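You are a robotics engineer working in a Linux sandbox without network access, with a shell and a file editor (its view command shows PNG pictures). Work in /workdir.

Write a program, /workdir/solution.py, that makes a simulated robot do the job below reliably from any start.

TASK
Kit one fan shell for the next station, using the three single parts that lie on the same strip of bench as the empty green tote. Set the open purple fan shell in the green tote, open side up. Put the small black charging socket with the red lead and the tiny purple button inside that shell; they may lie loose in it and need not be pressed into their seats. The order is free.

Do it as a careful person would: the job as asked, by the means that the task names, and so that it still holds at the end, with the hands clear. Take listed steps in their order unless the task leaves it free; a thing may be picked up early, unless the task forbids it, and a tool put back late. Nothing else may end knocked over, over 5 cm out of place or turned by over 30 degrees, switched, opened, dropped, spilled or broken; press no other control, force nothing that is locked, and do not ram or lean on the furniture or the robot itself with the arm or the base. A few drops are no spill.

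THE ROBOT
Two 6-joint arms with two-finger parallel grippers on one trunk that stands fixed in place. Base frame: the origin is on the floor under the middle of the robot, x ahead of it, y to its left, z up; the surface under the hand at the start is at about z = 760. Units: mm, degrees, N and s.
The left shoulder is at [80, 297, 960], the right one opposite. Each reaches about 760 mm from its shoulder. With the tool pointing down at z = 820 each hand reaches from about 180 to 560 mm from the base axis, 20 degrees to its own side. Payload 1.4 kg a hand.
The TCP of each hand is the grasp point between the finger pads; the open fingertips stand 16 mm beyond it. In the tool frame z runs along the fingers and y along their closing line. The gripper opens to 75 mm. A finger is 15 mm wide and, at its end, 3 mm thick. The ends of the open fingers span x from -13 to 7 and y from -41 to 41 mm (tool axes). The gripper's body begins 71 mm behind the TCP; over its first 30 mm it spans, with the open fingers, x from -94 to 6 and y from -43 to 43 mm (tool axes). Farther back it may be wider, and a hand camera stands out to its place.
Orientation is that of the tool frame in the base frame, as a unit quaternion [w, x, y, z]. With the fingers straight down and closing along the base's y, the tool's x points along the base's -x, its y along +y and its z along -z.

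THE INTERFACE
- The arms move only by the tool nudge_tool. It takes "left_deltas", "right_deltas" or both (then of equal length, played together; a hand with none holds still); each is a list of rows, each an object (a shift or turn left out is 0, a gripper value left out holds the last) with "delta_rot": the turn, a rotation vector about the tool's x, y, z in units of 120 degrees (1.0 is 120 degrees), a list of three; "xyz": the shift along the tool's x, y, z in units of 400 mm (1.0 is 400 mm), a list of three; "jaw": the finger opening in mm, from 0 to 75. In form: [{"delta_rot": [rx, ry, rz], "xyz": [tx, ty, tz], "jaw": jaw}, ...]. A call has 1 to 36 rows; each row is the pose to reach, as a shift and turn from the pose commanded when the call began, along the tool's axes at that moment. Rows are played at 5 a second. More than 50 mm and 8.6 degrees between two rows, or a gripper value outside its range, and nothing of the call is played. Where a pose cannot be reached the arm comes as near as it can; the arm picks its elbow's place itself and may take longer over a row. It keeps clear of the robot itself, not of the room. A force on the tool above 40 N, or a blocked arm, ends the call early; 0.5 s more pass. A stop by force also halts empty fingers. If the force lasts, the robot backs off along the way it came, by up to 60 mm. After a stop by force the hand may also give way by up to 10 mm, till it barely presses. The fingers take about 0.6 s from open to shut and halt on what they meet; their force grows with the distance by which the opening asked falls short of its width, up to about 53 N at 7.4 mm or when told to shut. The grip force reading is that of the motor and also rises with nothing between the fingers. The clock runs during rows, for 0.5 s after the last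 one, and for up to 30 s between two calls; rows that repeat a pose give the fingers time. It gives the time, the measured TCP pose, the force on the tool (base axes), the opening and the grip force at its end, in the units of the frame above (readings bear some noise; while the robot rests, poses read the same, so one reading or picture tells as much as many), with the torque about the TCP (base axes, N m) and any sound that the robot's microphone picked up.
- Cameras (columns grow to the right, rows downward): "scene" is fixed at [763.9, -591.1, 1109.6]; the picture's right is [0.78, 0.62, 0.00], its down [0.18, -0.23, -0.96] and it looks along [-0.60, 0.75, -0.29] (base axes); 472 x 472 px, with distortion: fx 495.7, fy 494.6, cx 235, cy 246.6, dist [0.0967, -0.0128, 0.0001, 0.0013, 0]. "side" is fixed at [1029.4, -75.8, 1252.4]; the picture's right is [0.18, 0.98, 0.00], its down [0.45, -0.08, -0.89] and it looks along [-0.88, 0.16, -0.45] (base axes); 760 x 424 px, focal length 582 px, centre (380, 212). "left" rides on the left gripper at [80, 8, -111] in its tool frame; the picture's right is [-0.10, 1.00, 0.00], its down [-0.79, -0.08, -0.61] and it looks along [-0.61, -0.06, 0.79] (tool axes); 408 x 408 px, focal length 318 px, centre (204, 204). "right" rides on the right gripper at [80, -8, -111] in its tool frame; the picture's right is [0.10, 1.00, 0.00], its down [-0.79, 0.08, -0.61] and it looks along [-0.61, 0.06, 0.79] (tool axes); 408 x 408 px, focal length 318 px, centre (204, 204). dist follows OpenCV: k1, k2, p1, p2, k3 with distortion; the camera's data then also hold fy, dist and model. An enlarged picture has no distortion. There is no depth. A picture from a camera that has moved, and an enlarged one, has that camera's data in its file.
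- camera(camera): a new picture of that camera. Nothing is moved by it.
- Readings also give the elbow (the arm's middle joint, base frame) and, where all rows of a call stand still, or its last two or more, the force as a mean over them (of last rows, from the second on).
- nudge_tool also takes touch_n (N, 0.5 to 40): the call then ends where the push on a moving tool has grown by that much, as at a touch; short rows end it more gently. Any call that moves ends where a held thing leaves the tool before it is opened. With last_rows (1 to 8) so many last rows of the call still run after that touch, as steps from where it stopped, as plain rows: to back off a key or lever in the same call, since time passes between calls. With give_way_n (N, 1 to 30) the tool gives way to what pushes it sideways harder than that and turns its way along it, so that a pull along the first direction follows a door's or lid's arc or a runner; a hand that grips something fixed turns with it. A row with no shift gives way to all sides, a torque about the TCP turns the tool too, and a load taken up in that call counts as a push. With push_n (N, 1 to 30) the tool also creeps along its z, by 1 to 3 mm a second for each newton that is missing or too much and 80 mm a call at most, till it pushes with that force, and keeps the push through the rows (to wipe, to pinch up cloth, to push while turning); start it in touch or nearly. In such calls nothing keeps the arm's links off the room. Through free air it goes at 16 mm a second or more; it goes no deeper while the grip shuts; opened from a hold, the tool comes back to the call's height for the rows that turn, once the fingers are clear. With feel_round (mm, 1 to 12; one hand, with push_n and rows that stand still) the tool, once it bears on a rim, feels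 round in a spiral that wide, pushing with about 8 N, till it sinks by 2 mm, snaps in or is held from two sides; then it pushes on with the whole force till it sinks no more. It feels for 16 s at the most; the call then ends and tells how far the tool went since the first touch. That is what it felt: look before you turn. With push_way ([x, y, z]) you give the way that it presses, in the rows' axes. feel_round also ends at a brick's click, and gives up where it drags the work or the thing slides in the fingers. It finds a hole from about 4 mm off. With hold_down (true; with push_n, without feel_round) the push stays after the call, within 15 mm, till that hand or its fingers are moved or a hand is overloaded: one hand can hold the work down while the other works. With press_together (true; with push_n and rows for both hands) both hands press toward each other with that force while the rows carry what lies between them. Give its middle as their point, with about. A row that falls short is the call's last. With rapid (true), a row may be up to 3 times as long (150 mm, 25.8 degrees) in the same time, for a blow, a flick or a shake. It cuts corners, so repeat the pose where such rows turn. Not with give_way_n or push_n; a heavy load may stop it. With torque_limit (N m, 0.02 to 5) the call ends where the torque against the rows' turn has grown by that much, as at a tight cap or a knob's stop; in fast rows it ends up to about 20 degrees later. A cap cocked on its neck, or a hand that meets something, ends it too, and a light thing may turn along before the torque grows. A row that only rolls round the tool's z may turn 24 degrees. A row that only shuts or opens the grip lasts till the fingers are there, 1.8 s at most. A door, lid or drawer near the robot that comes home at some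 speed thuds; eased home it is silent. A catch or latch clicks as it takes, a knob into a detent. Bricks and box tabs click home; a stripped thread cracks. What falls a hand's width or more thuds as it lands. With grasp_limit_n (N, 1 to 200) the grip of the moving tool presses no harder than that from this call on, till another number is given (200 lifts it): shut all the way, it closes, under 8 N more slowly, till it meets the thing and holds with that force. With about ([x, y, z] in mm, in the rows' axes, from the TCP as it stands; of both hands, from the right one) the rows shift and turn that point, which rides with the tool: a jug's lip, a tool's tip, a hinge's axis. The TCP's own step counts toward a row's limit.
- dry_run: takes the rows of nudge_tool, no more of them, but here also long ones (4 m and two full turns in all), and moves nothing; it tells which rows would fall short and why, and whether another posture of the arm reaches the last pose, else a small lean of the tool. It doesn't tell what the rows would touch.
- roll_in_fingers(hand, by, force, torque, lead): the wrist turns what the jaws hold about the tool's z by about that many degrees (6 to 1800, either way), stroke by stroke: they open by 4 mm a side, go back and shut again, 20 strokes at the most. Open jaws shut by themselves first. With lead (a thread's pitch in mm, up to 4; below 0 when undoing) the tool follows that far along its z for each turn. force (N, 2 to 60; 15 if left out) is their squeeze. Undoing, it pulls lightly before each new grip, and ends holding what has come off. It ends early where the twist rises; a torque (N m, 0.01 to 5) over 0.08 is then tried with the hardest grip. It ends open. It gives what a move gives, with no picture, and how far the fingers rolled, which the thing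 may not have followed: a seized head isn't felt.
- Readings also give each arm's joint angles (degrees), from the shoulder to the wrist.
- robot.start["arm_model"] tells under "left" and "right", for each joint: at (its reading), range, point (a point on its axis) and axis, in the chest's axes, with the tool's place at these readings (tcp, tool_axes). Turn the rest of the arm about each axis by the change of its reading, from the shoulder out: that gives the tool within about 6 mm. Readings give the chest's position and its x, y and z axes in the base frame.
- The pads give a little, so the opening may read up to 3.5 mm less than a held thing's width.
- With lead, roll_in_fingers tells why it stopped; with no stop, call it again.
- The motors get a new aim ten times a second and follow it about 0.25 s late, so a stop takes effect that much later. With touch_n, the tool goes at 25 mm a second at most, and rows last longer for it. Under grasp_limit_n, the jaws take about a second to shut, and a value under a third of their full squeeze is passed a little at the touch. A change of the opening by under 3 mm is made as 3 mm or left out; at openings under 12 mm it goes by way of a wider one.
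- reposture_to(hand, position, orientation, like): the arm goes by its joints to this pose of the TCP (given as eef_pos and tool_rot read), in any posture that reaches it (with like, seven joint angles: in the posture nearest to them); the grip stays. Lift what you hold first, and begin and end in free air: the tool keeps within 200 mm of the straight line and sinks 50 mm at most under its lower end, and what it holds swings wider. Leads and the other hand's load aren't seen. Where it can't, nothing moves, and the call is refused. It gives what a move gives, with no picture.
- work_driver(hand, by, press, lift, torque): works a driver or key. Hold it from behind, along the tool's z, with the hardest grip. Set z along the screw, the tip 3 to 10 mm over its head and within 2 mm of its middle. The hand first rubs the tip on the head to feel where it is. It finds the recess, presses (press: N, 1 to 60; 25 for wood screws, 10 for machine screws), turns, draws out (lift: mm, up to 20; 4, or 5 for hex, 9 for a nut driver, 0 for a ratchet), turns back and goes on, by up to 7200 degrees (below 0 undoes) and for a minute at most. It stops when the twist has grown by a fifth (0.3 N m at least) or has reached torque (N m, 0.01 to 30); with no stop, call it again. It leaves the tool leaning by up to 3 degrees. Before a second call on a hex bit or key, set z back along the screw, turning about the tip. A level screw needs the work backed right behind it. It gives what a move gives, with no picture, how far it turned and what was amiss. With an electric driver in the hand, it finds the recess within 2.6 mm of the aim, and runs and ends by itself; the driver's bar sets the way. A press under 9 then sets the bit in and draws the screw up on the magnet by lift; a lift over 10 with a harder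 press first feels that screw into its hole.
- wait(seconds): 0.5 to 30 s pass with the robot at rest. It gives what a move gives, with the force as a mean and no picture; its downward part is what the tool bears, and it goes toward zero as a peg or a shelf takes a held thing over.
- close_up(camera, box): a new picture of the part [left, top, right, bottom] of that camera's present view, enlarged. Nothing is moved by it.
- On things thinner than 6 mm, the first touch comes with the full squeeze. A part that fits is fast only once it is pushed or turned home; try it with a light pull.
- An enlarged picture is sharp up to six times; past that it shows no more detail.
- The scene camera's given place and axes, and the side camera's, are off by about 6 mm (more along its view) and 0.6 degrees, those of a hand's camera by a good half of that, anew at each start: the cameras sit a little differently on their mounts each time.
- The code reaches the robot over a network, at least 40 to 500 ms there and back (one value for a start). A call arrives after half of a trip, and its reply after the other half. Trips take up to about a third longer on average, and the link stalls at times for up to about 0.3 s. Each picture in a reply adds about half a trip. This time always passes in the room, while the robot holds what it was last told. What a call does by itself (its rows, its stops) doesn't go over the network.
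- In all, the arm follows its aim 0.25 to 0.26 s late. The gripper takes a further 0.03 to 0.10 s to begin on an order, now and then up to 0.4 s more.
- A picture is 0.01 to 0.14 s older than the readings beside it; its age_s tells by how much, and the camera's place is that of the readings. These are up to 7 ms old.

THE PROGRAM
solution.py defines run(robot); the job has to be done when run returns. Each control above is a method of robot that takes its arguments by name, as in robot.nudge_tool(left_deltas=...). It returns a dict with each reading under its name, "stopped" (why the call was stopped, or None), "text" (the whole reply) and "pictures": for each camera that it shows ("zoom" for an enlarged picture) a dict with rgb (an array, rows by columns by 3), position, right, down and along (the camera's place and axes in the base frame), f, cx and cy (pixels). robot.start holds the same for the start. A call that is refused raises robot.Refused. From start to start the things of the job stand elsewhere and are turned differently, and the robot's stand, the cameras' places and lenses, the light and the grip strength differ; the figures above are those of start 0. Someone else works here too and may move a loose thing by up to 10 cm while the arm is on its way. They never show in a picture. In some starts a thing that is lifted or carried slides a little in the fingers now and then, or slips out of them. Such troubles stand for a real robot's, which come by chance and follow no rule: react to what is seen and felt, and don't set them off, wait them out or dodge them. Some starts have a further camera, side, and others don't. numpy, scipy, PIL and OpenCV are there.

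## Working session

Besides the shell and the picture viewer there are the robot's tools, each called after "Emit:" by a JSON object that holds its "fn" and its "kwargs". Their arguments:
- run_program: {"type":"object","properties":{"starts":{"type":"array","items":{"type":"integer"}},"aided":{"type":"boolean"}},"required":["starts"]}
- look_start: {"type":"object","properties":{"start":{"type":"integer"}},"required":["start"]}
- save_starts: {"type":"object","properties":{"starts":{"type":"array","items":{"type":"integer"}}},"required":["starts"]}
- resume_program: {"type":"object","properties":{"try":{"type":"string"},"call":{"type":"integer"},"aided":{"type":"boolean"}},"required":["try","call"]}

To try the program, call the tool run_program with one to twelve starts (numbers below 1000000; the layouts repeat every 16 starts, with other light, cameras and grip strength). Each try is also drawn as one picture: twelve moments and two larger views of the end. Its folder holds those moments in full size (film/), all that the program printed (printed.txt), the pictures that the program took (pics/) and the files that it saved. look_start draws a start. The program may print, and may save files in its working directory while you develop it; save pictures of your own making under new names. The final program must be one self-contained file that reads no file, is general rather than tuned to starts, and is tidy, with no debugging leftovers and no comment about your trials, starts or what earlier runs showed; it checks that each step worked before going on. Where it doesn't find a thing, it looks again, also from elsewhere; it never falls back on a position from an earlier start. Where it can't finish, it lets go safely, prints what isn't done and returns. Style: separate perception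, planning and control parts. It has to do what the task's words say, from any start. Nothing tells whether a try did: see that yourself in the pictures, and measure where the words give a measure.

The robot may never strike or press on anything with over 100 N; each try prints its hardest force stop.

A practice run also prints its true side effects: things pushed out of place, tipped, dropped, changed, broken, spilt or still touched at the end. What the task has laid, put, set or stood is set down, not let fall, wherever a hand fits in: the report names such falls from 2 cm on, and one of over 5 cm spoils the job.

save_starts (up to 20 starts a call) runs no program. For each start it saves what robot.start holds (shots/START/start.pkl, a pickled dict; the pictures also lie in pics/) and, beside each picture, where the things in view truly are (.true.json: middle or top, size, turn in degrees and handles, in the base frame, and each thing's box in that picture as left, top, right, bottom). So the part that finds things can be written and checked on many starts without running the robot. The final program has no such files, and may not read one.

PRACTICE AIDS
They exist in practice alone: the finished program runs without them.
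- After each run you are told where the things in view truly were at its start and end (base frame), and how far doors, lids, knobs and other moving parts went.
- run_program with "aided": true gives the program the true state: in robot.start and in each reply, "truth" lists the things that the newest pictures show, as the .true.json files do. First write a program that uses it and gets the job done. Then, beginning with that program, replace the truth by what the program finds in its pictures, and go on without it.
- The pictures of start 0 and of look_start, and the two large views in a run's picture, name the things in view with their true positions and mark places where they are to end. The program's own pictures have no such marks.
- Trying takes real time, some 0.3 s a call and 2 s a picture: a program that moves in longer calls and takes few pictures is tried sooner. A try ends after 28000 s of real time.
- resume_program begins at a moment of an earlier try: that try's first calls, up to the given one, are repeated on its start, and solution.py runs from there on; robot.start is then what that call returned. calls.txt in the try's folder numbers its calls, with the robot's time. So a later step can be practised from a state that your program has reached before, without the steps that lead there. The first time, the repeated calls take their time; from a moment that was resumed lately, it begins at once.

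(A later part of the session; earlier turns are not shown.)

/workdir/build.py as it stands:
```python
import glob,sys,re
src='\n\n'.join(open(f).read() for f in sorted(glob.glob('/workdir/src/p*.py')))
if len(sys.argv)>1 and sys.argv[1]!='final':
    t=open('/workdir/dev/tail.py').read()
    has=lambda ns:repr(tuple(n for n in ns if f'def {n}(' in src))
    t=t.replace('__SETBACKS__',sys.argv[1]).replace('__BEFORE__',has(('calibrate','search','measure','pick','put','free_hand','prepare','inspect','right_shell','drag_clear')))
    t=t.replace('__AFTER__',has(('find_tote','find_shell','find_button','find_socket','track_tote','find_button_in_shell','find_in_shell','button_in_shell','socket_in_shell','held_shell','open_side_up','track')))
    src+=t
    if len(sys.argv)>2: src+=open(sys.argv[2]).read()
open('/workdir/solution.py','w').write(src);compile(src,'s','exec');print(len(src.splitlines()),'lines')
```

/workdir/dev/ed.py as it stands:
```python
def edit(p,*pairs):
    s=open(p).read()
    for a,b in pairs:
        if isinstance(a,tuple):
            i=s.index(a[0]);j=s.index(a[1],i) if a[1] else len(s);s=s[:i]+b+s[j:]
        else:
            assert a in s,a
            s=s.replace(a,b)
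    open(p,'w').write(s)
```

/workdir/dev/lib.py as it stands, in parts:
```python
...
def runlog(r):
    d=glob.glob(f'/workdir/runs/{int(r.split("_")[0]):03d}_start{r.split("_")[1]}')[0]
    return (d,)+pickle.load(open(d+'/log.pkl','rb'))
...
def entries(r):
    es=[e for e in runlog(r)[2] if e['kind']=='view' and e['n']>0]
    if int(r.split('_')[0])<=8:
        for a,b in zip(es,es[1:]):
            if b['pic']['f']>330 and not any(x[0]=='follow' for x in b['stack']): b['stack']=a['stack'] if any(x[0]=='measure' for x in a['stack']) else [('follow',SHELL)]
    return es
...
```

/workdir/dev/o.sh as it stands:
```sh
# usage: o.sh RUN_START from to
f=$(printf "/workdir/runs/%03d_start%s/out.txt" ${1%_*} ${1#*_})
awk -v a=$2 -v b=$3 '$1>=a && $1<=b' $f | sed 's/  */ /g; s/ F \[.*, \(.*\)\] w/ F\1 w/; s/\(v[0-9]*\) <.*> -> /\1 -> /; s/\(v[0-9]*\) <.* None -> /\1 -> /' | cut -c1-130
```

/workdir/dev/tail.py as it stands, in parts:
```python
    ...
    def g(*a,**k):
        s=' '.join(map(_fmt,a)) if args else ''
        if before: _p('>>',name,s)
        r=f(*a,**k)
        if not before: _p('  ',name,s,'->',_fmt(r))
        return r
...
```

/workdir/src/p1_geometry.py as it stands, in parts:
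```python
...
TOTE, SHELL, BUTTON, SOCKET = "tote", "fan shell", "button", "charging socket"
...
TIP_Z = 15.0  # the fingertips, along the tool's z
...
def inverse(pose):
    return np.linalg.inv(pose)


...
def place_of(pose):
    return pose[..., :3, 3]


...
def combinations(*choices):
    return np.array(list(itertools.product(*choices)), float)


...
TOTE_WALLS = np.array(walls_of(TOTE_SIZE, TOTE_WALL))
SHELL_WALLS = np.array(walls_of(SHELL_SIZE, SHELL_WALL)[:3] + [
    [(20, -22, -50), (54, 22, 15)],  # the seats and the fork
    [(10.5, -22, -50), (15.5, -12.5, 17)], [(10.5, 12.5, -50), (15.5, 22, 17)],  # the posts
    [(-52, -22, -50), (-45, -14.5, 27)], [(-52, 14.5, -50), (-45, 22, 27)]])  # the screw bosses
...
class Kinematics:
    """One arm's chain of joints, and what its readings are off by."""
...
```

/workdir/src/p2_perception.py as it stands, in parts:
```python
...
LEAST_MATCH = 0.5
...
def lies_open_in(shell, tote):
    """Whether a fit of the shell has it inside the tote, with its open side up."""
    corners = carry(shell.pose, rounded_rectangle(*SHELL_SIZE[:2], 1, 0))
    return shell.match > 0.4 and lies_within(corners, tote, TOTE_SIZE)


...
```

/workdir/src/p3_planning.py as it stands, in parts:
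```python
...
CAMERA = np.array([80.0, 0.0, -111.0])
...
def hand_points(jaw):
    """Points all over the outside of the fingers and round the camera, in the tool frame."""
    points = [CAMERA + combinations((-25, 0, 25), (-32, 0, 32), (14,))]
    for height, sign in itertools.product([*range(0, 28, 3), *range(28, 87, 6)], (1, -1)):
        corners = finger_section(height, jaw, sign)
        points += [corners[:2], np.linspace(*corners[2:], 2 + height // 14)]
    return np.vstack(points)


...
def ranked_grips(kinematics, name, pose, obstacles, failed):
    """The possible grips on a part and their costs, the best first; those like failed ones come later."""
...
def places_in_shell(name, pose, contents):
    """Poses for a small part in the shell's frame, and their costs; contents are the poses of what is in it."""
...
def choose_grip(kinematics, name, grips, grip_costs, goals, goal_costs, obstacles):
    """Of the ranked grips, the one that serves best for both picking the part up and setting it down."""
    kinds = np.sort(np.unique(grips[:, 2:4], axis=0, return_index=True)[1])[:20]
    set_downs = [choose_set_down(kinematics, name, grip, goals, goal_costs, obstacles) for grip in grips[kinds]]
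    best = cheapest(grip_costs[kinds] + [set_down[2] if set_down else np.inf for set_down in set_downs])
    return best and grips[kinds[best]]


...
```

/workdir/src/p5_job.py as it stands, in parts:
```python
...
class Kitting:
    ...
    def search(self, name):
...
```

```bash
cd /workdir && for f in runs/01[235]_*/out.txt; do n=$(grep -c "TRUE passed" $f); [ $n -gt 1 ] && echo $f && grep -E ">> p(ick|ut)|TRUE passed" $f | grep -B1 TRUE | sed 's/  */ /g' | grep -v '^--'; done; grep -h ">> pick  charg" runs/01[235]_*/out.txt | awk '{print $8,$9,$10}' | sort | uniq -c; bash dev/o.sh 15_37 178 245 | sed 's/<[^>]*> <[^>]*> -> /-> /' | cut -c1-100 | head -60
```

```text
runs/013_start23/out.txt
 1.9 TRUE passed tote ([354.0, 41.0, 790.0], -145.0, 0)
 68.3 >> put fan shell [-5.0, 12.0, 0.0, 0.0, 0.0]
 86.3 TRUE passed tote ([354.0, 41.0, 790.0], -146.0, 0)
 87.7 TRUE passed tote ([354.0, 41.0, 790.0], -145.0, 0)
runs/015_start37/out.txt
 2.9 TRUE passed tote ([472.0, -83.0, 790.0], -117.0, 0)
 182.6 >> pick charging socket [1.5, 0.0, 180.0, -10.0, 4.0]
 215.2 TRUE passed tote ([472.0, -83.0, 790.0], -118.0, 0)
runs/015_start39/out.txt
 2.0 TRUE passed tote ([354.0, 41.0, 790.0], -145.0, 0)
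 75.7 >> put fan shell [-5.0, 7.0, 180.0, 0.0, 0.0]
 97.2 TRUE passed tote ([354.0, 41.0, 790.0], -146.0, 0)
 144.0 >> put button [0.0, 0.0, 0.0, 0.0, 0.0]
 171.0 TRUE passed tote ([354.0, 41.0, 790.0], -145.0, 0)
      2 0.0, -10.0, 0.0]
      2 0.0, -5.0, 0.0]
      1 0.0, 10.0, -4.0]
      2 0.0, 10.0, 0.0]
      1 0.0, 10.0, 4.0]
      2 0.0, 15.0, -4.0]
      1 0.0, 25.0, 0.0]
      3 0.0, 5.0, 0.0]
      1 180.0, -10.0, 4.0]
      1 180.0, -5.0, 0.0]
      1 180.0, 10.0, 0.0]
      5 180.0, 15.0, 0.0]
      8 180.0, 20.0, 0.0]
 178.9 g 107 l [250. 420. 945.] miss [-0.9 -2.1 -0.8] F-1.6 w 74.6
 178.9 >> measure charging socket
 182.6 g 108 r [ 514.3 -244.2 850.6] miss [ 2.7 -5.1 0.5] F0.0 w 75.0
 182.6 track_tote v109 -> <[468.8, -81.8, 760.0] y63 t0>
 182.6 find_socket v109 -> Fit(<[537.6, -243.9, 760.0] y131 t0> m0.86 o0.00 s1.00)
 182.6 find_socket v110 -> Fit(<[537.7, -243.6, 760.0] y131 t0> m0.85 o0.00 s1.00)
 182.6 choose_grip -> [1.5, 0.0, 180.0, -10.0, 4.0]
 182.6 >> pick charging socket [1.5, 0.0, 180.0, -10.0, 4.0]
 186.5 g 111 r [ 536.2 -241.5 842. ] miss [-3. 3. -3.6] F0.5 w 75.0
 186.5 track_tote v112 -> <[468.8, -81.8, 760.0] y63 t0>
 186.5 track v113 charging socket -> <[540.2, -245.6, 760.0] y131 
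 188.4 g 114 r [ 538.7 -243.5 797. ] miss [1.8 0.4 0.9] F0.9 w 75.0
 188.4 track v115 charging socket -> <[538.9, -245.8, 760.0] y130 
 192.4 jaw 116 27 -> 27.0 0.1
 193.8 g 117 r [ 537.5 -243.7 775. ] miss [-0.7 0.1 -4.6] F-0.7 w 27.0
 195.3 g 118 r [ 537.5 -243.7 767.4] miss [-1.3 0.5 0.1] F-1.7 w 27.0
 196.7 g 119 r [ 537.5 -243.7 764.6] miss [ 1.4 -0.2 5. ] F-0.1 w 27.0
 198.1 g 120 r [ 538.8 -243.9 766.6] miss [ 0.5 0. -1.8] F0.2 w 27.0
 199.5 g 121 r [ 537.5 -243.7 761.8] miss [1.6 1. 1. ] F1.2 w 27.0
 201.0 g 122 r [ 537.5 -243.7 759.8] miss [2. 0.7 2.9] F0.7 w 27.0
 202.4 g 123 r [ 539.4 -243. 759.6] miss [0.2 0.2 2.2] F4.9 w 26.9
 203.4 touch_down right <[538.3, -246.4, 776.8] y131 t11> -> 1.74
 203.4 track v125 charging socket -> <[537.9, -242.9, 760.0] y132 
 204.9 g 126 r [ 536.4 -240.9 770. ] miss [ 4. -0.4 5.2] F-0.6 w 27.0
 206.3 g 127 r [ 536.4 -240.9 770. ] miss [-0.4 0.3 -3.1] F1.7 w 27.0
 207.8 g 128 r [ 536.4 -240.9 763.9] miss [-2.2 0.2 -0.6] F1.5 w 27.0
 209.2 g 129 r [ 536.4 -240.9 760.3] miss [-1.5 0.2 0.2] F1.3 w 27.0
 210.6 g 130 r [ 536.4 -240.9 757.5] miss [-0.9 0.2 2.7] F2.6 w 27.0
 212.0 g 131 r [ 535.4 -240.6 757.2] miss [0. 0.6 2.7] F3.4 w 27.0
 213.0 touch_down right <[537.3, -243.5, 776.8] y133 t11> -> 0.93
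 213.0 track v133 charging socket -> <[537.4, -241.9, 760.0] y132 
 215.2 TRUE passed tote ([472.0, -83.0, 790.0], -118.0, 0)
 215.2 TRUE charging socket ([542.0, -245.0, 766.0], 160.0, 99)
 215.2 jaw 134 0 -> 10.9 25.2
 215.2 >> put charging socket [1.5, 0.0, 180.0, -10.0, 4.0]
 216.8 TRUE charging socket ([540.0, -245.0, 793.0], 159.0, 99)
 216.8 TRUE small button ([447.0, -71.0, 768.0], 64.0, 0)
 216.8 g 135 r [ 538.6 -240.2 799.1] miss [-1.9 1. -6.4] F-1.3 w 10.9
 218.6 TRUE charging socket ([544.0, -243.0, 856.0], 166.0, 101)
 218.6 g 136 r [ 536.6 -239.2 846. ] miss [5. 1.6 8.9] F0.6 w 10.9
 223.5 TRUE charging socket ([454.0, -61.0, 846.0], -93.0, 114)
 223.5 g 137 r [455.7 -60.4 846. ] miss [-1.7 -1.9 -0.8] F0.9 w 10.9
 223.5 track_tote v138 -> <[472.6, -83.2, 760.0] y63 t0>
 223.5 track v139 fan shell -> <[453.3, -55.7, 763.0] y62 t0>
 225.4 TRUE charging socket ([452.0, -55.0, 810.0], -94.0, 115)
 225.4 g 140 r [453.2 -55.4 805.7] miss [-2.4 -0.9 2.2] F1.4 w 10.9
 225.4 track v141 fan shell -> <[452.8, -56.2, 763.0] y63 t0>
 227.0 TRUE charging socket ([450.0, -54.0, 798.0], -93.0, 114)
 227.0 g 142 r [452.7 -55.9 799.7] miss [-3.1 -0.1 -3.2] F2.1 w 10.9
 228.4 TRUE charging socket ([451.0, -54.0, 798.0], -93.0, 114)
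 228.4 g 143 r [452.7 -55.9 799.7] miss [-1.8 -0.6 -3. ] F-0.6 w 10.9
 229.8 TRUE charging socket ([452.0, -54.0, 798.0], -93.0, 114)
 229.8 g 144 r [452.7 -55.9 799.7] miss [-0.7 -1.1 -2.8] F-1.0 w 10.9
 231.3 TRUE charging socket ([451.0, -53.0, 797.0], -93.0, 115)
 231.3 g 145 r [452.7 -55.9 799.7] miss [-1. -0.3 -3.5] F-0.9 w 10.9
 232.7 TRUE charging socket ([452.0, -53.0, 781.0], -94.0, 115)
 232.7 g 146 r [452.7 -55.9 777.7] miss [-1.1 -0.2 1.5] F1.9 w 10.9
 234.1 TRUE charging socket ([450.0, -54.0, 774.0], -92.0, 114)
 234.1 g 147 r [452.7 -55.9 776.3] miss [-2.9 -1.7 -4. ] F1.0 w 10.9
 235.5 TRUE charging socket ([453.0, -52.0, 771.0], -93.0, 115)
```

```bash
cd /workdir && cat > dev/t20.py <<'EOF'
from lib import *
import re,ast,collections
D=collections.defaultdict(list)
for f in sorted(glob.glob('runs/01[2-9]_*/out.txt')+glob.glob('runs/0[2-9]?_*/out.txt')):
    t=None;stage=None
    for l in open(f):
        m=re.search(r'TRUE fan shell (\(.*\))',l)
        if m: t=ast.literal_eval(m[1])
        m=re.search(r'>> (\w+) *(.*)',l)
        if m: stage=m[1]+m[2][:3]
        m=re.search(r'find_shell .* m(-?[\d.]+) o.* s([\d.]+)',l)
        if m and t and stage in('inspect','measurefan') and float(m[2])>0.85: D[(t[0][2],t[2])].append(float(m[1]))
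for k,v in sorted(D.items()): print(k,len(v),np.percentile(v,[0,5,50,95,100]).round(2))
EOF
python dev/t20.py; cat > dev/t21.py <<'EOF'
from lib import *
for r,n,name in(('14_30',140,BUTTON),('14_27',222,SOCKET),('14_28',275,SOCKET),('14_28',128,BUTTON)):
    e=[e for e in entries(r) if e['n']>=n][0];P=e['poses'];st=runlog(r)[1];ob=[(P[TOTE],TOTE_WALLS),(P[SHELL],SHELL_WALLS)]
    print(r,name,place_of(inverse(P[TOTE])@P[name]).round(),place_of(inverse(P[SHELL])@P[name]).round())
    for s in('left','right'):
        K=Kinematics(st,s);g,c=ranked_grips(K,name,P[name],ob,[]);pl,pc=places_in_shell(name,P[name],[])
        print('  ',s,len(g),g[:1],c[:1].round(),choose_grip(K,name,g,c,P[SHELL]@pl,pc,ob))
EOF
python dev/t21.py
```

```text
(773.0, 180) 2 [0.18 0.18 0.19 0.2  0.2 ]
(774.0, 0) 88 [0.46 0.54 0.64 0.72 0.74]
(777.0, 0) 212 [0.46 0.63 0.75 0.81 0.85]
(777.0, 180) 100 [0.09 0.12 0.21 0.3  0.35]
(786.0, 90) 66 [0.17 0.18 0.31 0.38 0.41]
(812.0, 90) 2 [0.18 0.18 0.19 0.2  0.2 ]
(884.0, 9) 2 [0.32 0.32 0.34 0.35 0.35]
(886.0, 15) 2 [0.38 0.38 0.4  0.41 0.41]
14_30 button [125.  20.   0.] [-99. -78.  -3.]
   left 0 [] [] None
   right 0 [] [] None
14_27 charging socket [ -6. -73.   3.] [-73. -33.   0.]
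   left 0 [] [] None
   right 0 [] [] None
14_28 charging socket [-29. -69.   3.] [ 9. 75.  0.]
   left 2 [[  1.5   0.  180.   35.  -12. ]] [36.] [  1.5   0.  180.   30.  -12. ]
   right 2 [[  1.5   0.  180.   35.  -12. ]] [36.] [  1.5   0.  180.   30.  -12. ]
14_28 button [-2. 23.  3.] [-18. -28.   0.]
   left 92 [[  0.   0. 180.   5.   0.]] [6.] [  0.   0. 180.  10.   0.]
   right 124 [[  0.   0. 180.   5.   0.]] [6.] [  0.   0. 180.   5.   0.]
```

```bash
cd /workdir && python - <<'EOF'
import sys;sys.path.insert(0,'dev')
from ed import edit
edit('src/p2_perception.py',("shell.match > 0.4 and","shell.match > LEAST_MATCH and"))
edit('src/p3_planning.py',('''    """Points all over the outside of the fingers and round the camera, in the tool frame."""
    points = [CAMERA + combinations((-25, 0, 25), (-32, 0, 32), (14,))]
''','''    """Points round the camera, between the fingertips and all over the fingers' outside, in the tool frame."""
    points = [CAMERA + combinations((-25, 0, 25), (-32, 0, 32), (14,)),
              combinations((-4, 4), np.arange(-jaw / 2, jaw / 2, 2.5), (TIP_Z,))]
'''))
EOF
python build.py 6
```

```text
1597 lines
```

Emit:
{"fn": "run_program", "kwargs": {"starts": [44,45,46,47,48,49,50,51,52,53,54,55], "aided": true}}

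```text
start 44: the program ran to its end; ended at 272 s after 155 calls; force stops 0; side effects: none; picture: runs/016_start44/film.png
truly, at the start (base frame, mm): fan shell middle [381.0, 101.0, 774.0], turned -164.0 degrees; passed tote middle [415.0, -82.0, 790.0], turned 27.0 degrees; charging socket middle [491.0, -245.0, 764.0], turned 130.0 degrees; small button middle [425.0, 261.0, 762.0], turned 133.0 degrees; socket lead middle [476.0, -217.0, 763.0], turned to -0.0 degrees (shut 0.0, open 105.0); marker pen middle [415.0, 400.0, 769.0], turned 90.0 degrees; kitchen scale middle [435.0, -400.0, 769.0], turned -90.0 degrees; kitchen scale tare button middle [349.0, -455.0, 779.0], slid to -0.0 (shut 0.0, open 2.0)
truly, at the end (base frame, mm): fan shell middle [401.0, -66.0, 777.0], turned 43.0 degrees; passed tote middle [415.0, -82.0, 790.0], turned 27.0 degrees; charging socket middle [402.0, -65.0, 776.0], turned -138.0 degrees; small button middle [397.0, -68.0, 768.0], turned 46.0 degrees; kitchen scale tare button middle [349.0, -455.0, 779.0], slid to -0.0 (shut 0.0, open 2.0); marker pen middle [415.0, 400.0, 769.0], turned 90.0 degrees; kitchen scale middle [435.0, -400.0, 769.0], turned -90.0 degrees; counting dish middle [370.0, -572.0, 775.0], turned 93.0 degrees; socket lead middle [377.0, -83.0, 768.0], turned to 3.3 degrees (shut 0.0, open 105.0); bottom left spares cabinet drawer middle [500.0, -715.0, 783.0], slid to 0.0 (shut 0.0, open 109.0)
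truly, parts that move: socket lead turns from 0 (shut) to 105 (open) degrees: -0 at the start, -0.1 to 3.3 on the way, 3.3 at the end; kitchen scale tare button slides from 0 (shut) to 2 (open) mm: -0 at the start, -0 to -0 on the way, -0 at the end; bottom left spares cabinet drawer slides from 0 (shut) to 109 (open) mm: 0 at the start, 0 to 0 on the way, 0 at the end
The fan shell is kitted.

start 45: the program ran to its end; ended at 281 s after 155 calls; force stops 0; side effects: none; picture: runs/016_start45/film.png
truly, at the start (base frame, mm): fan shell middle [534.0, 206.0, 774.0], turned -153.0 degrees; passed tote middle [494.0, 10.0, 790.0], turned 4.0 degrees; charging socket middle [541.0, -145.0, 764.0], turned 130.0 degrees; small button middle [445.0, 204.0, 762.0], turned 173.0 degrees; socket lead middle [526.0, -117.0, 763.0], turned to -0.0 degrees (shut 0.0, open 105.0); kitchen scale tare button middle [399.0, -355.0, 779.0], slid to -0.0 (shut 0.0, open 2.0); kitchen scale middle [485.0, -300.0, 769.0], turned -90.0 degrees; marker pen middle [465.0, 500.0, 769.0], turned 90.0 degrees
truly, at the end (base frame, mm): fan shell middle [452.0, 8.0, 777.0], turned 94.0 degrees; passed tote middle [494.0, 10.0, 790.0], turned 4.0 degrees; charging socket middle [452.0, -14.0, 771.0], turned 99.0 degrees; small button middle [447.0, 3.0, 768.0], turned -170.0 degrees; kitchen scale tare button middle [399.0, -355.0, 779.0], slid to -0.0 (shut 0.0, open 2.0); counting dish middle [420.0, -472.0, 775.0], turned 93.0 degrees; marker pen middle [465.0, 500.0, 769.0], turned 90.0 degrees; kitchen scale middle [485.0, -300.0, 769.0], turned -90.0 degrees; bottom left spares cabinet drawer middle [550.0, -615.0, 783.0], slid to 0.0 (shut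 0.0, open 109.0)
truly, parts that move: socket lead turns from 0 (shut) to 105 (open) degrees: -0 at the start, -0.2 to 26.5 on the way, 26.5 at the end; kitchen scale tare button slides from 0 (shut) to 2 (open) mm: -0 at the start, -0 to -0 on the way, -0 at the end; second left spares cabinet drawer slides from 0 (shut) to 109 (open) mm: 0 at the start, 0 to 0 on the way, 0 at the end; third middle spares cabinet drawer slides from 0 (shut) to 109 (open) mm: 0 at the start, 0 to 0 on the way, 0 at the end; bottom left spares cabinet drawer slides from 0 (shut) to 109 (open) mm: 0 at the start, 0 to 0 on the way, 0 at the end
The fan shell is kitted.

start 46: the program ran to its end; ended at 299 s after 159 calls; force stops 0; side effects: none; picture: runs/016_start46/film.png
truly, at the start (base frame, mm): fan shell middle [456.0, 262.0, 774.0], turned -158.0 degrees; passed tote middle [433.0, -6.0, 790.0], turned -86.0 degrees; charging socket middle [491.0, -195.0, 764.0], turned 130.0 degrees; small button middle [349.0, 310.0, 762.0], turned 44.0 degrees; socket lead middle [476.0, -167.0, 763.0], turned to -0.0 degrees (shut 0.0, open 105.0); marker pen middle [415.0, 450.0, 769.0], turned 90.0 degrees; kitchen scale middle [435.0, -350.0, 769.0], turned -90.0 degrees; kitchen scale tare button middle [349.0, -405.0, 779.0], slid to -0.0 (shut 0.0, open 2.0)
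truly, at the end (base frame, mm): fan shell middle [440.0, -22.0, 777.0], turned -146.0 degrees; passed tote middle [433.0, -6.0, 790.0], turned -86.0 degrees; charging socket middle [467.0, -2.0, 770.0], turned -141.0 degrees; small button middle [449.0, -18.0, 768.0], turned 33.0 degrees; kitchen scale tare button middle [349.0, -405.0, 779.0], slid to -0.0 (shut 0.0, open 2.0); counting dish middle [370.0, -522.0, 775.0], turned 93.0 degrees; marker pen middle [415.0, 450.0, 769.0], turned 90.0 degrees; kitchen scale middle [435.0, -350.0, 769.0], turned -90.0 degrees; bottom left spares cabinet drawer middle [500.0, -665.0, 783.0], slid to 0.0 (shut 0.0, open 109.0)
truly, parts that move: socket lead turns from 0 (shut) to 105 (open) degrees: -0 at the start, -0 to 1.6 on the way, 1.4 at the end; kitchen scale tare button slides from 0 (shut) to 2 (open) mm: -0 at the start, -0 to -0 on the way, -0 at the end; bottom left spares cabinet drawer slides from 0 (shut) to 109 (open) mm: 0 at the start, 0 to 0 on the way, 0 at the end
The fan shell is kitted.

start 47: the program ran to its end; ended at 243 s after 164 calls; force stops 0; side effects: none; picture: runs/016_start47/film.png
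truly, at the start (base frame, mm): fan shell middle [426.0, 294.0, 774.0], turned -134.0 degrees; passed tote middle [328.0, -14.0, 790.0], turned -93.0 degrees; charging socket middle [441.0, -196.0, 764.0], turned 130.0 degrees; small button middle [488.0, 168.0, 762.0], turned 113.0 degrees; socket lead middle [426.0, -167.0, 763.0], turned to -0.0 degrees (shut 0.0, open 105.0); marker pen middle [365.0, 450.0, 769.0], turned 90.0 degrees; kitchen scale middle [385.0, -350.0, 769.0], turned -90.0 degrees; kitchen scale tare button middle [299.0, -405.0, 779.0], slid to -0.0 (shut 0.0, open 2.0)
truly, at the end (base frame, mm): fan shell middle [324.0, -53.0, 777.0], turned 177.0 degrees; passed tote middle [328.0, -14.0, 790.0], turned -93.0 degrees; charging socket middle [353.0, -58.0, 770.0], turned 180.0 degrees; small button middle [332.0, -53.0, 768.0], turned 176.0 degrees; kitchen scale tare button middle [299.0, -405.0, 779.0], slid to -0.0 (shut 0.0, open 2.0); marker pen middle [365.0, 450.0, 769.0], turned 90.0 degrees; counting dish middle [320.0, -522.0, 775.0], turned 93.0 degrees; kitchen scale middle [385.0, -350.0, 769.0], turned -90.0 degrees; socket lead middle [323.0, -50.0, 778.0], turned to 27.9 degrees (shut 0.0, open 105.0)
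truly, parts that move: socket lead turns from 0 (shut) to 105 (open) degrees: -0 at the start, -0.1 to 28 on the way, 27.9 at the end; kitchen scale tare button slides from 0 (shut) to 2 (open) mm: -0 at the start, -0 to -0 on the way, -0 at the end
Setback: the fan shell isn't where it was
The fan shell is kitted.

start 48: the program ran to its end; ended at 257 s after 148 calls; force stops 0; side effects: none; picture: runs/016_start48/film.png
truly, at the start (base frame, mm): fan shell middle [469.0, 280.0, 774.0], turned 49.0 degrees; passed tote middle [347.0, -3.0, 790.0], turned -68.0 degrees; charging socket middle [441.0, -196.0, 764.0], turned 130.0 degrees; small button middle [334.0, 260.0, 762.0], turned 175.0 degrees; socket lead middle [426.0, -167.0, 763.0], turned to -0.0 degrees (shut 0.0, open 105.0); marker pen middle [365.0, 450.0, 769.0], turned 90.0 degrees; kitchen scale middle [385.0, -350.0, 769.0], turned -90.0 degrees; kitchen scale tare button middle [299.0, -405.0, 779.0], slid to -0.0 (shut 0.0, open 2.0)
truly, at the end (base frame, mm): fan shell middle [355.0, -21.0, 777.0], turned -142.0 degrees; passed tote middle [347.0, -3.0, 790.0], turned -68.0 degrees; charging socket middle [383.0, 2.0, 770.0], turned -137.0 degrees; small button middle [366.0, -17.0, 768.0], turned -56.0 degrees; kitchen scale tare button middle [299.0, -405.0, 779.0], slid to -0.0 (shut 0.0, open 2.0); marker pen middle [365.0, 450.0, 769.0], turned 90.0 degrees; counting dish middle [320.0, -522.0, 775.0], turned 93.0 degrees; kitchen scale middle [385.0, -350.0, 769.0], turned -90.0 degrees; bottom left spares cabinet drawer middle [450.0, -665.0, 783.0], slid to 0.0 (shut 0.0, open 109.0)
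truly, parts that move: socket lead turns from 0 (shut) to 105 (open) degrees: -0 at the start, -0 to 5.7 on the way, 5.5 at the end; kitchen scale tare button slides from 0 (shut) to 2 (open) mm: -0 at the start, -0 to -0 on the way, -0 at the end; bottom left spares cabinet drawer slides from 0 (shut) to 109 (open) mm: 0 at the start, 0 to 0 on the way, 0 at the end
Setback: the fan shell isn't where it was
The fan shell is kitted.

start 49: the program ran to its end; ended at 258 s after 149 calls; force stops 0; side effects: none; picture: runs/016_start49/film.png
truly, at the start (base frame, mm): fan shell middle [386.0, 260.0, 774.0], turned 53.0 degrees; passed tote middle [320.0, 63.0, 790.0], turned -91.0 degrees; charging socket middle [441.0, -146.0, 764.0], turned 130.0 degrees; small button middle [345.0, 360.0, 762.0], turned -123.0 degrees; socket lead middle [426.0, -117.0, 763.0], turned to -0.0 degrees (shut 0.0, open 105.0); marker pen middle [365.0, 500.0, 769.0], turned 90.0 degrees; kitchen scale middle [385.0, -300.0, 769.0], turned -90.0 degrees; kitchen scale tare button middle [299.0, -355.0, 779.0], slid to -0.0 (shut 0.0, open 2.0)
truly, at the end (base frame, mm): fan shell middle [323.0, 45.0, 777.0], turned -137.0 degrees; passed tote middle [320.0, 63.0, 790.0], turned -91.0 degrees; charging socket middle [348.0, 69.0, 771.0], turned -133.0 degrees; small button middle [328.0, 48.0, 768.0], turned -42.0 degrees; kitchen scale tare button middle [299.0, -355.0, 779.0], slid to -0.0 (shut 0.0, open 2.0); counting dish middle [320.0, -472.0, 775.0], turned 93.0 degrees; marker pen middle [365.0, 500.0, 769.0], turned 90.0 degrees; kitchen scale middle [385.0, -300.0, 769.0], turned -90.0 degrees; third left spares cabinet drawer middle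 [450.0, -616.0, 841.0], slid to 0.0 (shut 0.0, open 109.0); bottom left spares cabinet drawer middle [450.0, -616.0, 783.0], slid to 0.0 (shut 0.0, open 109.0); socket lead middle [322.0, 52.0, 768.0], turned to 17.2 degrees (shut 0.0, open 105.0); top drawer unit drawer middle [356.0, -580.0, 560.0], slid to 0.0 (shut 0.0, open 165.0)
truly, parts that move: socket lead turns from 0 (shut) to 105 (open) degrees: -0 at the start, -0.1 to 17.3 on the way, 17.2 at the end; kitchen scale tare button slides from 0 (shut) to 2 (open) mm: -0 at the start, -0 to -0 on the way, -0 at the end; top drawer unit drawer slides from 0 (shut) to 165 (open) mm: 0 at the start, 0 to 0 on the way, 0 at the end; third left spares cabinet drawer slides from 0 (shut) to 109 (open) mm: 0 at the start, 0 to 0 on the way, 0 at the end; bottom left spares cabinet drawer slides from 0 (shut) to 109 (open) mm: 0 at the start, 0 to 0 on the way, 0 at the end
The fan shell is kitted.

start 50: the program ran to its end; ended at 290 s after 174 calls; force stops 0; side effects: none; picture: runs/016_start50/film.png
truly, at the start (base frame, mm): fan shell middle [510.0, 308.0, 774.0], turned -161.0 degrees; passed tote middle [397.0, 14.0, 790.0], turned -66.0 degrees; charging socket middle [491.0, -195.0, 764.0], turned 130.0 degrees; small button middle [349.0, 266.0, 762.0], turned 113.0 degrees; socket lead middle [476.0, -167.0, 763.0], turned to -0.0 degrees (shut 0.0, open 105.0); marker pen middle [415.0, 450.0, 769.0], turned 90.0 degrees; kitchen scale middle [435.0, -350.0, 769.0], turned -90.0 degrees
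truly, at the end (base frame, mm): fan shell middle [416.0, -23.0, 777.0], turned -156.0 degrees; passed tote middle [397.0, 14.0, 790.0], turned -66.0 degrees; charging socket middle [447.0, -9.0, 770.0], turned -148.0 degrees; small button middle [425.0, -22.0, 768.0], turned -156.0 degrees; kitchen scale tare button middle [349.0, -405.0, 779.0], slid to -0.0 (shut 0.0, open 2.0); counting dish middle [370.0, -522.0, 775.0], turned 93.0 degrees; marker pen middle [415.0, 450.0, 769.0], turned 90.0 degrees; kitchen scale middle [435.0, -350.0, 769.0], turned -90.0 degrees; bottom left spares cabinet drawer middle [500.0, -665.0, 783.0], slid to 0.0 (shut 0.0, open 109.0)
truly, parts that move: socket lead turns from 0 (shut) to 105 (open) degrees: -0 at the start, -0 to 3.9 on the way, 3.9 at the end; kitchen scale tare button slides from 0 (shut) to 2 (open) mm: -0 at the start, -0 to -0 on the way, -0 at the end; bottom left spares cabinet drawer slides from 0 (shut) to 109 (open) mm: 0 at the start, 0 to 0 on the way, 0 at the end
The fan shell is kitted.

start 51: the program ran to its end; ended at 264 s after 163 calls; force stops 0; side effects: none; picture: runs/016_start51/film.png
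truly, at the start (base frame, mm): fan shell middle [465.0, 173.0, 774.0], turned -162.0 degrees; passed tote middle [387.0, 14.0, 790.0], turned 180.0 degrees; charging socket middle [491.0, -196.0, 764.0], turned 130.0 degrees; small button middle [342.0, 159.0, 762.0], turned 84.0 degrees; marker pen middle [415.0, 450.0, 769.0], turned 90.0 degrees; socket lead middle [476.0, -167.0, 763.0], turned to -0.0 degrees (shut 0.0, open 105.0); kitchen scale middle [435.0, -350.0, 769.0], turned -90.0 degrees; kitchen scale tare button middle [349.0, -405.0, 779.0], slid to -0.0 (shut 0.0, open 2.0)
truly, at the end (base frame, mm): fan shell middle [405.0, 14.0, 777.0], turned -180.0 degrees; passed tote middle [387.0, 14.0, 790.0], turned 180.0 degrees; charging socket middle [439.0, 14.0, 770.0], turned -177.0 degrees; small button middle [407.0, 13.0, 768.0], turned 0.0 degrees; kitchen scale tare button middle [349.0, -405.0, 779.0], slid to -0.0 (shut 0.0, open 2.0); counting dish middle [370.0, -522.0, 775.0], turned 93.0 degrees; marker pen middle [415.0, 450.0, 769.0], turned 90.0 degrees; kitchen scale middle [435.0, -350.0, 769.0], turned -90.0 degrees; bottom left spares cabinet drawer middle [500.0, -666.0, 783.0], slid to 0.0 (shut 0.0, open 109.0)
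truly, parts that move: socket lead turns from 0 (shut) to 105 (open) degrees: -0 at the start, -0 to 3.2 on the way, 3.2 at the end; kitchen scale tare button slides from 0 (shut) to 2 (open) mm: -0 at the start, -0 to -0 on the way, -0 at the end; bottom left spares cabinet drawer slides from 0 (shut) to 109 (open) mm: 0 at the start, 0 to 0 on the way, 0 at the end
The fan shell is kitted.

start 52: the program ran to its end; ended at 211 s after 139 calls; force stops 0; side effects: none; picture: runs/016_start52/film.png
truly, at the start (base frame, mm): fan shell middle [557.0, 216.0, 774.0], turned 134.0 degrees; passed tote middle [449.0, 25.0, 790.0], turned 13.0 degrees; charging socket middle [541.0, -195.0, 764.0], turned 130.0 degrees; small button middle [423.0, 324.0, 762.0], turned -11.0 degrees; marker pen middle [465.0, 450.0, 769.0], turned 90.0 degrees; socket lead middle [526.0, -167.0, 763.0], turned to -0.0 degrees (shut 0.0, open 105.0); kitchen scale tare button middle [399.0, -405.0, 779.0], slid to -0.0 (shut 0.0, open 2.0); kitchen scale middle [485.0, -350.0, 769.0], turned -90.0 degrees
truly, at the end (base frame, mm): fan shell middle [410.0, 12.0, 777.0], turned 103.0 degrees; passed tote middle [449.0, 25.0, 790.0], turned 13.0 degrees; charging socket middle [416.0, -16.0, 771.0], turned 107.0 degrees; small button middle [410.0, 3.0, 768.0], turned -78.0 degrees; kitchen scale tare button middle [399.0, -405.0, 779.0], slid to -0.0 (shut 0.0, open 2.0); counting dish middle [420.0, -522.0, 775.0], turned 93.0 degrees; marker pen middle [465.0, 450.0, 769.0], turned 90.0 degrees; kitchen scale middle [485.0, -350.0, 769.0], turned -90.0 degrees; bottom left spares cabinet drawer middle [550.0, -665.0, 783.0], slid to 0.0 (shut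 0.0, open 109.0)
truly, parts that move: socket lead turns from 0 (shut) to 105 (open) degrees: -0 at the start, -0.1 to 15.9 on the way, 15.9 at the end; kitchen scale tare button slides from 0 (shut) to 2 (open) mm: -0 at the start, -0 to -0 on the way, -0 at the end; bottom left spares cabinet drawer slides from 0 (shut) to 109 (open) mm: 0 at the start, 0 to 0 on the way, 0 at the end
The fan shell is kitted.

start 53: the program ran to its end; ended at 343 s after 198 calls; force stops 0; side effects: none; picture: runs/016_start53/film.png
truly, at the start (base frame, mm): fan shell middle [418.0, 177.0, 774.0], turned -30.0 degrees; passed tote middle [472.0, -83.0, 790.0], turned -117.0 degrees; charging socket middle [541.0, -246.0, 764.0], turned 130.0 degrees; small button middle [503.0, 205.0, 762.0], turned -151.0 degrees; marker pen middle [465.0, 400.0, 769.0], turned 90.0 degrees; socket lead middle [526.0, -217.0, 763.0], turned to -0.0 degrees (shut 0.0, open 105.0)
truly, at the end (base frame, mm): fan shell middle [452.0, -55.0, 777.0], turned 62.0 degrees; passed tote middle [472.0, -83.0, 790.0], turned -117.0 degrees; charging socket middle [453.0, -51.0, 770.0], turned -112.0 degrees; small button middle [448.0, -71.0, 768.0], turned 152.0 degrees; kitchen scale tare button middle [399.0, -455.0, 779.0], slid to -0.0 (shut 0.0, open 2.0); marker pen middle [465.0, 400.0, 769.0], turned 90.0 degrees; counting dish middle [420.0, -572.0, 775.0], turned 93.0 degrees; kitchen scale middle [485.0, -400.0, 769.0], turned -90.0 degrees; socket lead middle [435.0, -77.0, 768.0], turned to 2.2 degrees (shut 0.0, open 105.0)
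truly, parts that move: socket lead turns from 0 (shut) to 105 (open) degrees: -0 at the start, -17.9 to 2.2 on the way, 2.2 at the end; kitchen scale tare button slides from 0 (shut) to 2 (open) mm: -0 at the start, -0 to -0 on the way, -0 at the end
The fan shell is kitted.

start 54: the program ran to its end; ended at 244 s after 166 calls; force stops 0; side effects: none; picture: runs/016_start54/film.png
truly, at the start (base frame, mm): fan shell middle [426.0, 270.0, 774.0], turned -15.0 degrees; passed tote middle [381.0, 31.0, 790.0], turned 12.0 degrees; charging socket middle [491.0, -195.0, 764.0], turned 130.0 degrees; small button middle [351.0, 197.0, 762.0], turned 119.0 degrees; marker pen middle [415.0, 450.0, 769.0], turned 90.0 degrees; socket lead middle [476.0, -167.0, 763.0], turned to -0.0 degrees (shut 0.0, open 105.0); kitchen scale middle [435.0, -350.0, 769.0], turned -90.0 degrees; kitchen scale tare button middle [349.0, -405.0, 779.0], slid to -0.0 (shut 0.0, open 2.0)
truly, at the end (base frame, mm): fan shell middle [360.0, -5.0, 777.0], turned 14.0 degrees; passed tote middle [381.0, 31.0, 790.0], turned 12.0 degrees; charging socket middle [324.0, -14.0, 770.0], turned 19.0 degrees; small button middle [351.0, -5.0, 768.0], turned 104.0 degrees; kitchen scale tare button middle [349.0, -405.0, 779.0], slid to -0.0 (shut 0.0, open 2.0); counting dish middle [370.0, -522.0, 775.0], turned 93.0 degrees; marker pen middle [415.0, 450.0, 769.0], turned 90.0 degrees; kitchen scale middle [435.0, -350.0, 769.0], turned -90.0 degrees; bottom left spares cabinet drawer middle [500.0, -665.0, 783.0], slid to 0.0 (shut 0.0, open 109.0)
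truly, parts that move: socket lead turns from 0 (shut) to 105 (open) degrees: -0 at the start, -0.2 to 0.4 on the way, 0.3 at the end; kitchen scale tare button slides from 0 (shut) to 2 (open) mm: -0 at the start, -0 to -0 on the way, -0 at the end; bottom left spares cabinet drawer slides from 0 (shut) to 109 (open) mm: 0 at the start, 0 to 0 on the way, 0 at the end
Setback: the fan shell isn't where it was
Setback: the fan shell isn't where it was
The fan shell is kitted.

start 55: the program ran to its end; ended at 257 s after 161 calls; force stops 0; side effects: none; picture: runs/016_start55/film.png
truly, at the start (base frame, mm): fan shell middle [413.0, 342.0, 774.0], turned -94.0 degrees; passed tote middle [354.0, 41.0, 790.0], turned -145.0 degrees; charging socket middle [441.0, -146.0, 764.0], turned 130.0 degrees; small button middle [316.0, 230.0, 762.0], turned 67.0 degrees; socket lead middle [426.0, -117.0, 763.0], turned to -0.0 degrees (shut 0.0, open 105.0); kitchen scale middle [385.0, -300.0, 769.0], turned -90.0 degrees; marker pen middle [365.0, 500.0, 769.0], turned 90.0 degrees
truly, at the end (base frame, mm): fan shell middle [321.0, 20.0, 777.0], turned 126.0 degrees; passed tote middle [354.0, 41.0, 790.0], turned -145.0 degrees; charging socket middle [333.0, -2.0, 771.0], turned 129.0 degrees; small button middle [321.0, 12.0, 768.0], turned -53.0 degrees; kitchen scale tare button middle [299.0, -355.0, 779.0], slid to -0.0 (shut 0.0, open 2.0); counting dish middle [320.0, -472.0, 775.0], turned 93.0 degrees; marker pen middle [365.0, 500.0, 769.0], turned 90.0 degrees; kitchen scale middle [385.0, -300.0, 769.0], turned -90.0 degrees; third left spares cabinet drawer middle [450.0, -616.0, 841.0], slid to 0.0 (shut 0.0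, open 109.0); bottom left spares cabinet drawer middle [450.0, -616.0, 783.0], slid to 0.0 (shut 0.0, open 109.0); top drawer unit drawer middle [356.0, -580.0, 560.0], slid to 0.0 (shut 0.0, open 165.0); socket lead middle [319.0, 26.0, 768.0], turned to 16.6 degrees (shut 0.0, open 105.0)
truly, parts that move: socket lead turns from 0 (shut) to 105 (open) degrees: -0 at the start, -0.1 to 16.6 on the way, 16.6 at the end; kitchen scale tare button slides from 0 (shut) to 2 (open) mm: -0 at the start, -0 to -0 on the way, -0 at the end; third left spares cabinet drawer slides from 0 (shut) to 109 (open) mm: 0 at the start, 0 to 0 on the way, 0 at the end; bottom left spares cabinet drawer slides from 0 (shut) to 109 (open) mm: 0 at the start, 0 to 0 on the way, 0 at the end; top drawer unit drawer slides from 0 (shut) to 165 (open) mm: 0 at the start, 0 to 0 on the way, 0 at the end
Setback: the fan shell isn't where it was
The fan shell is kitted.
```

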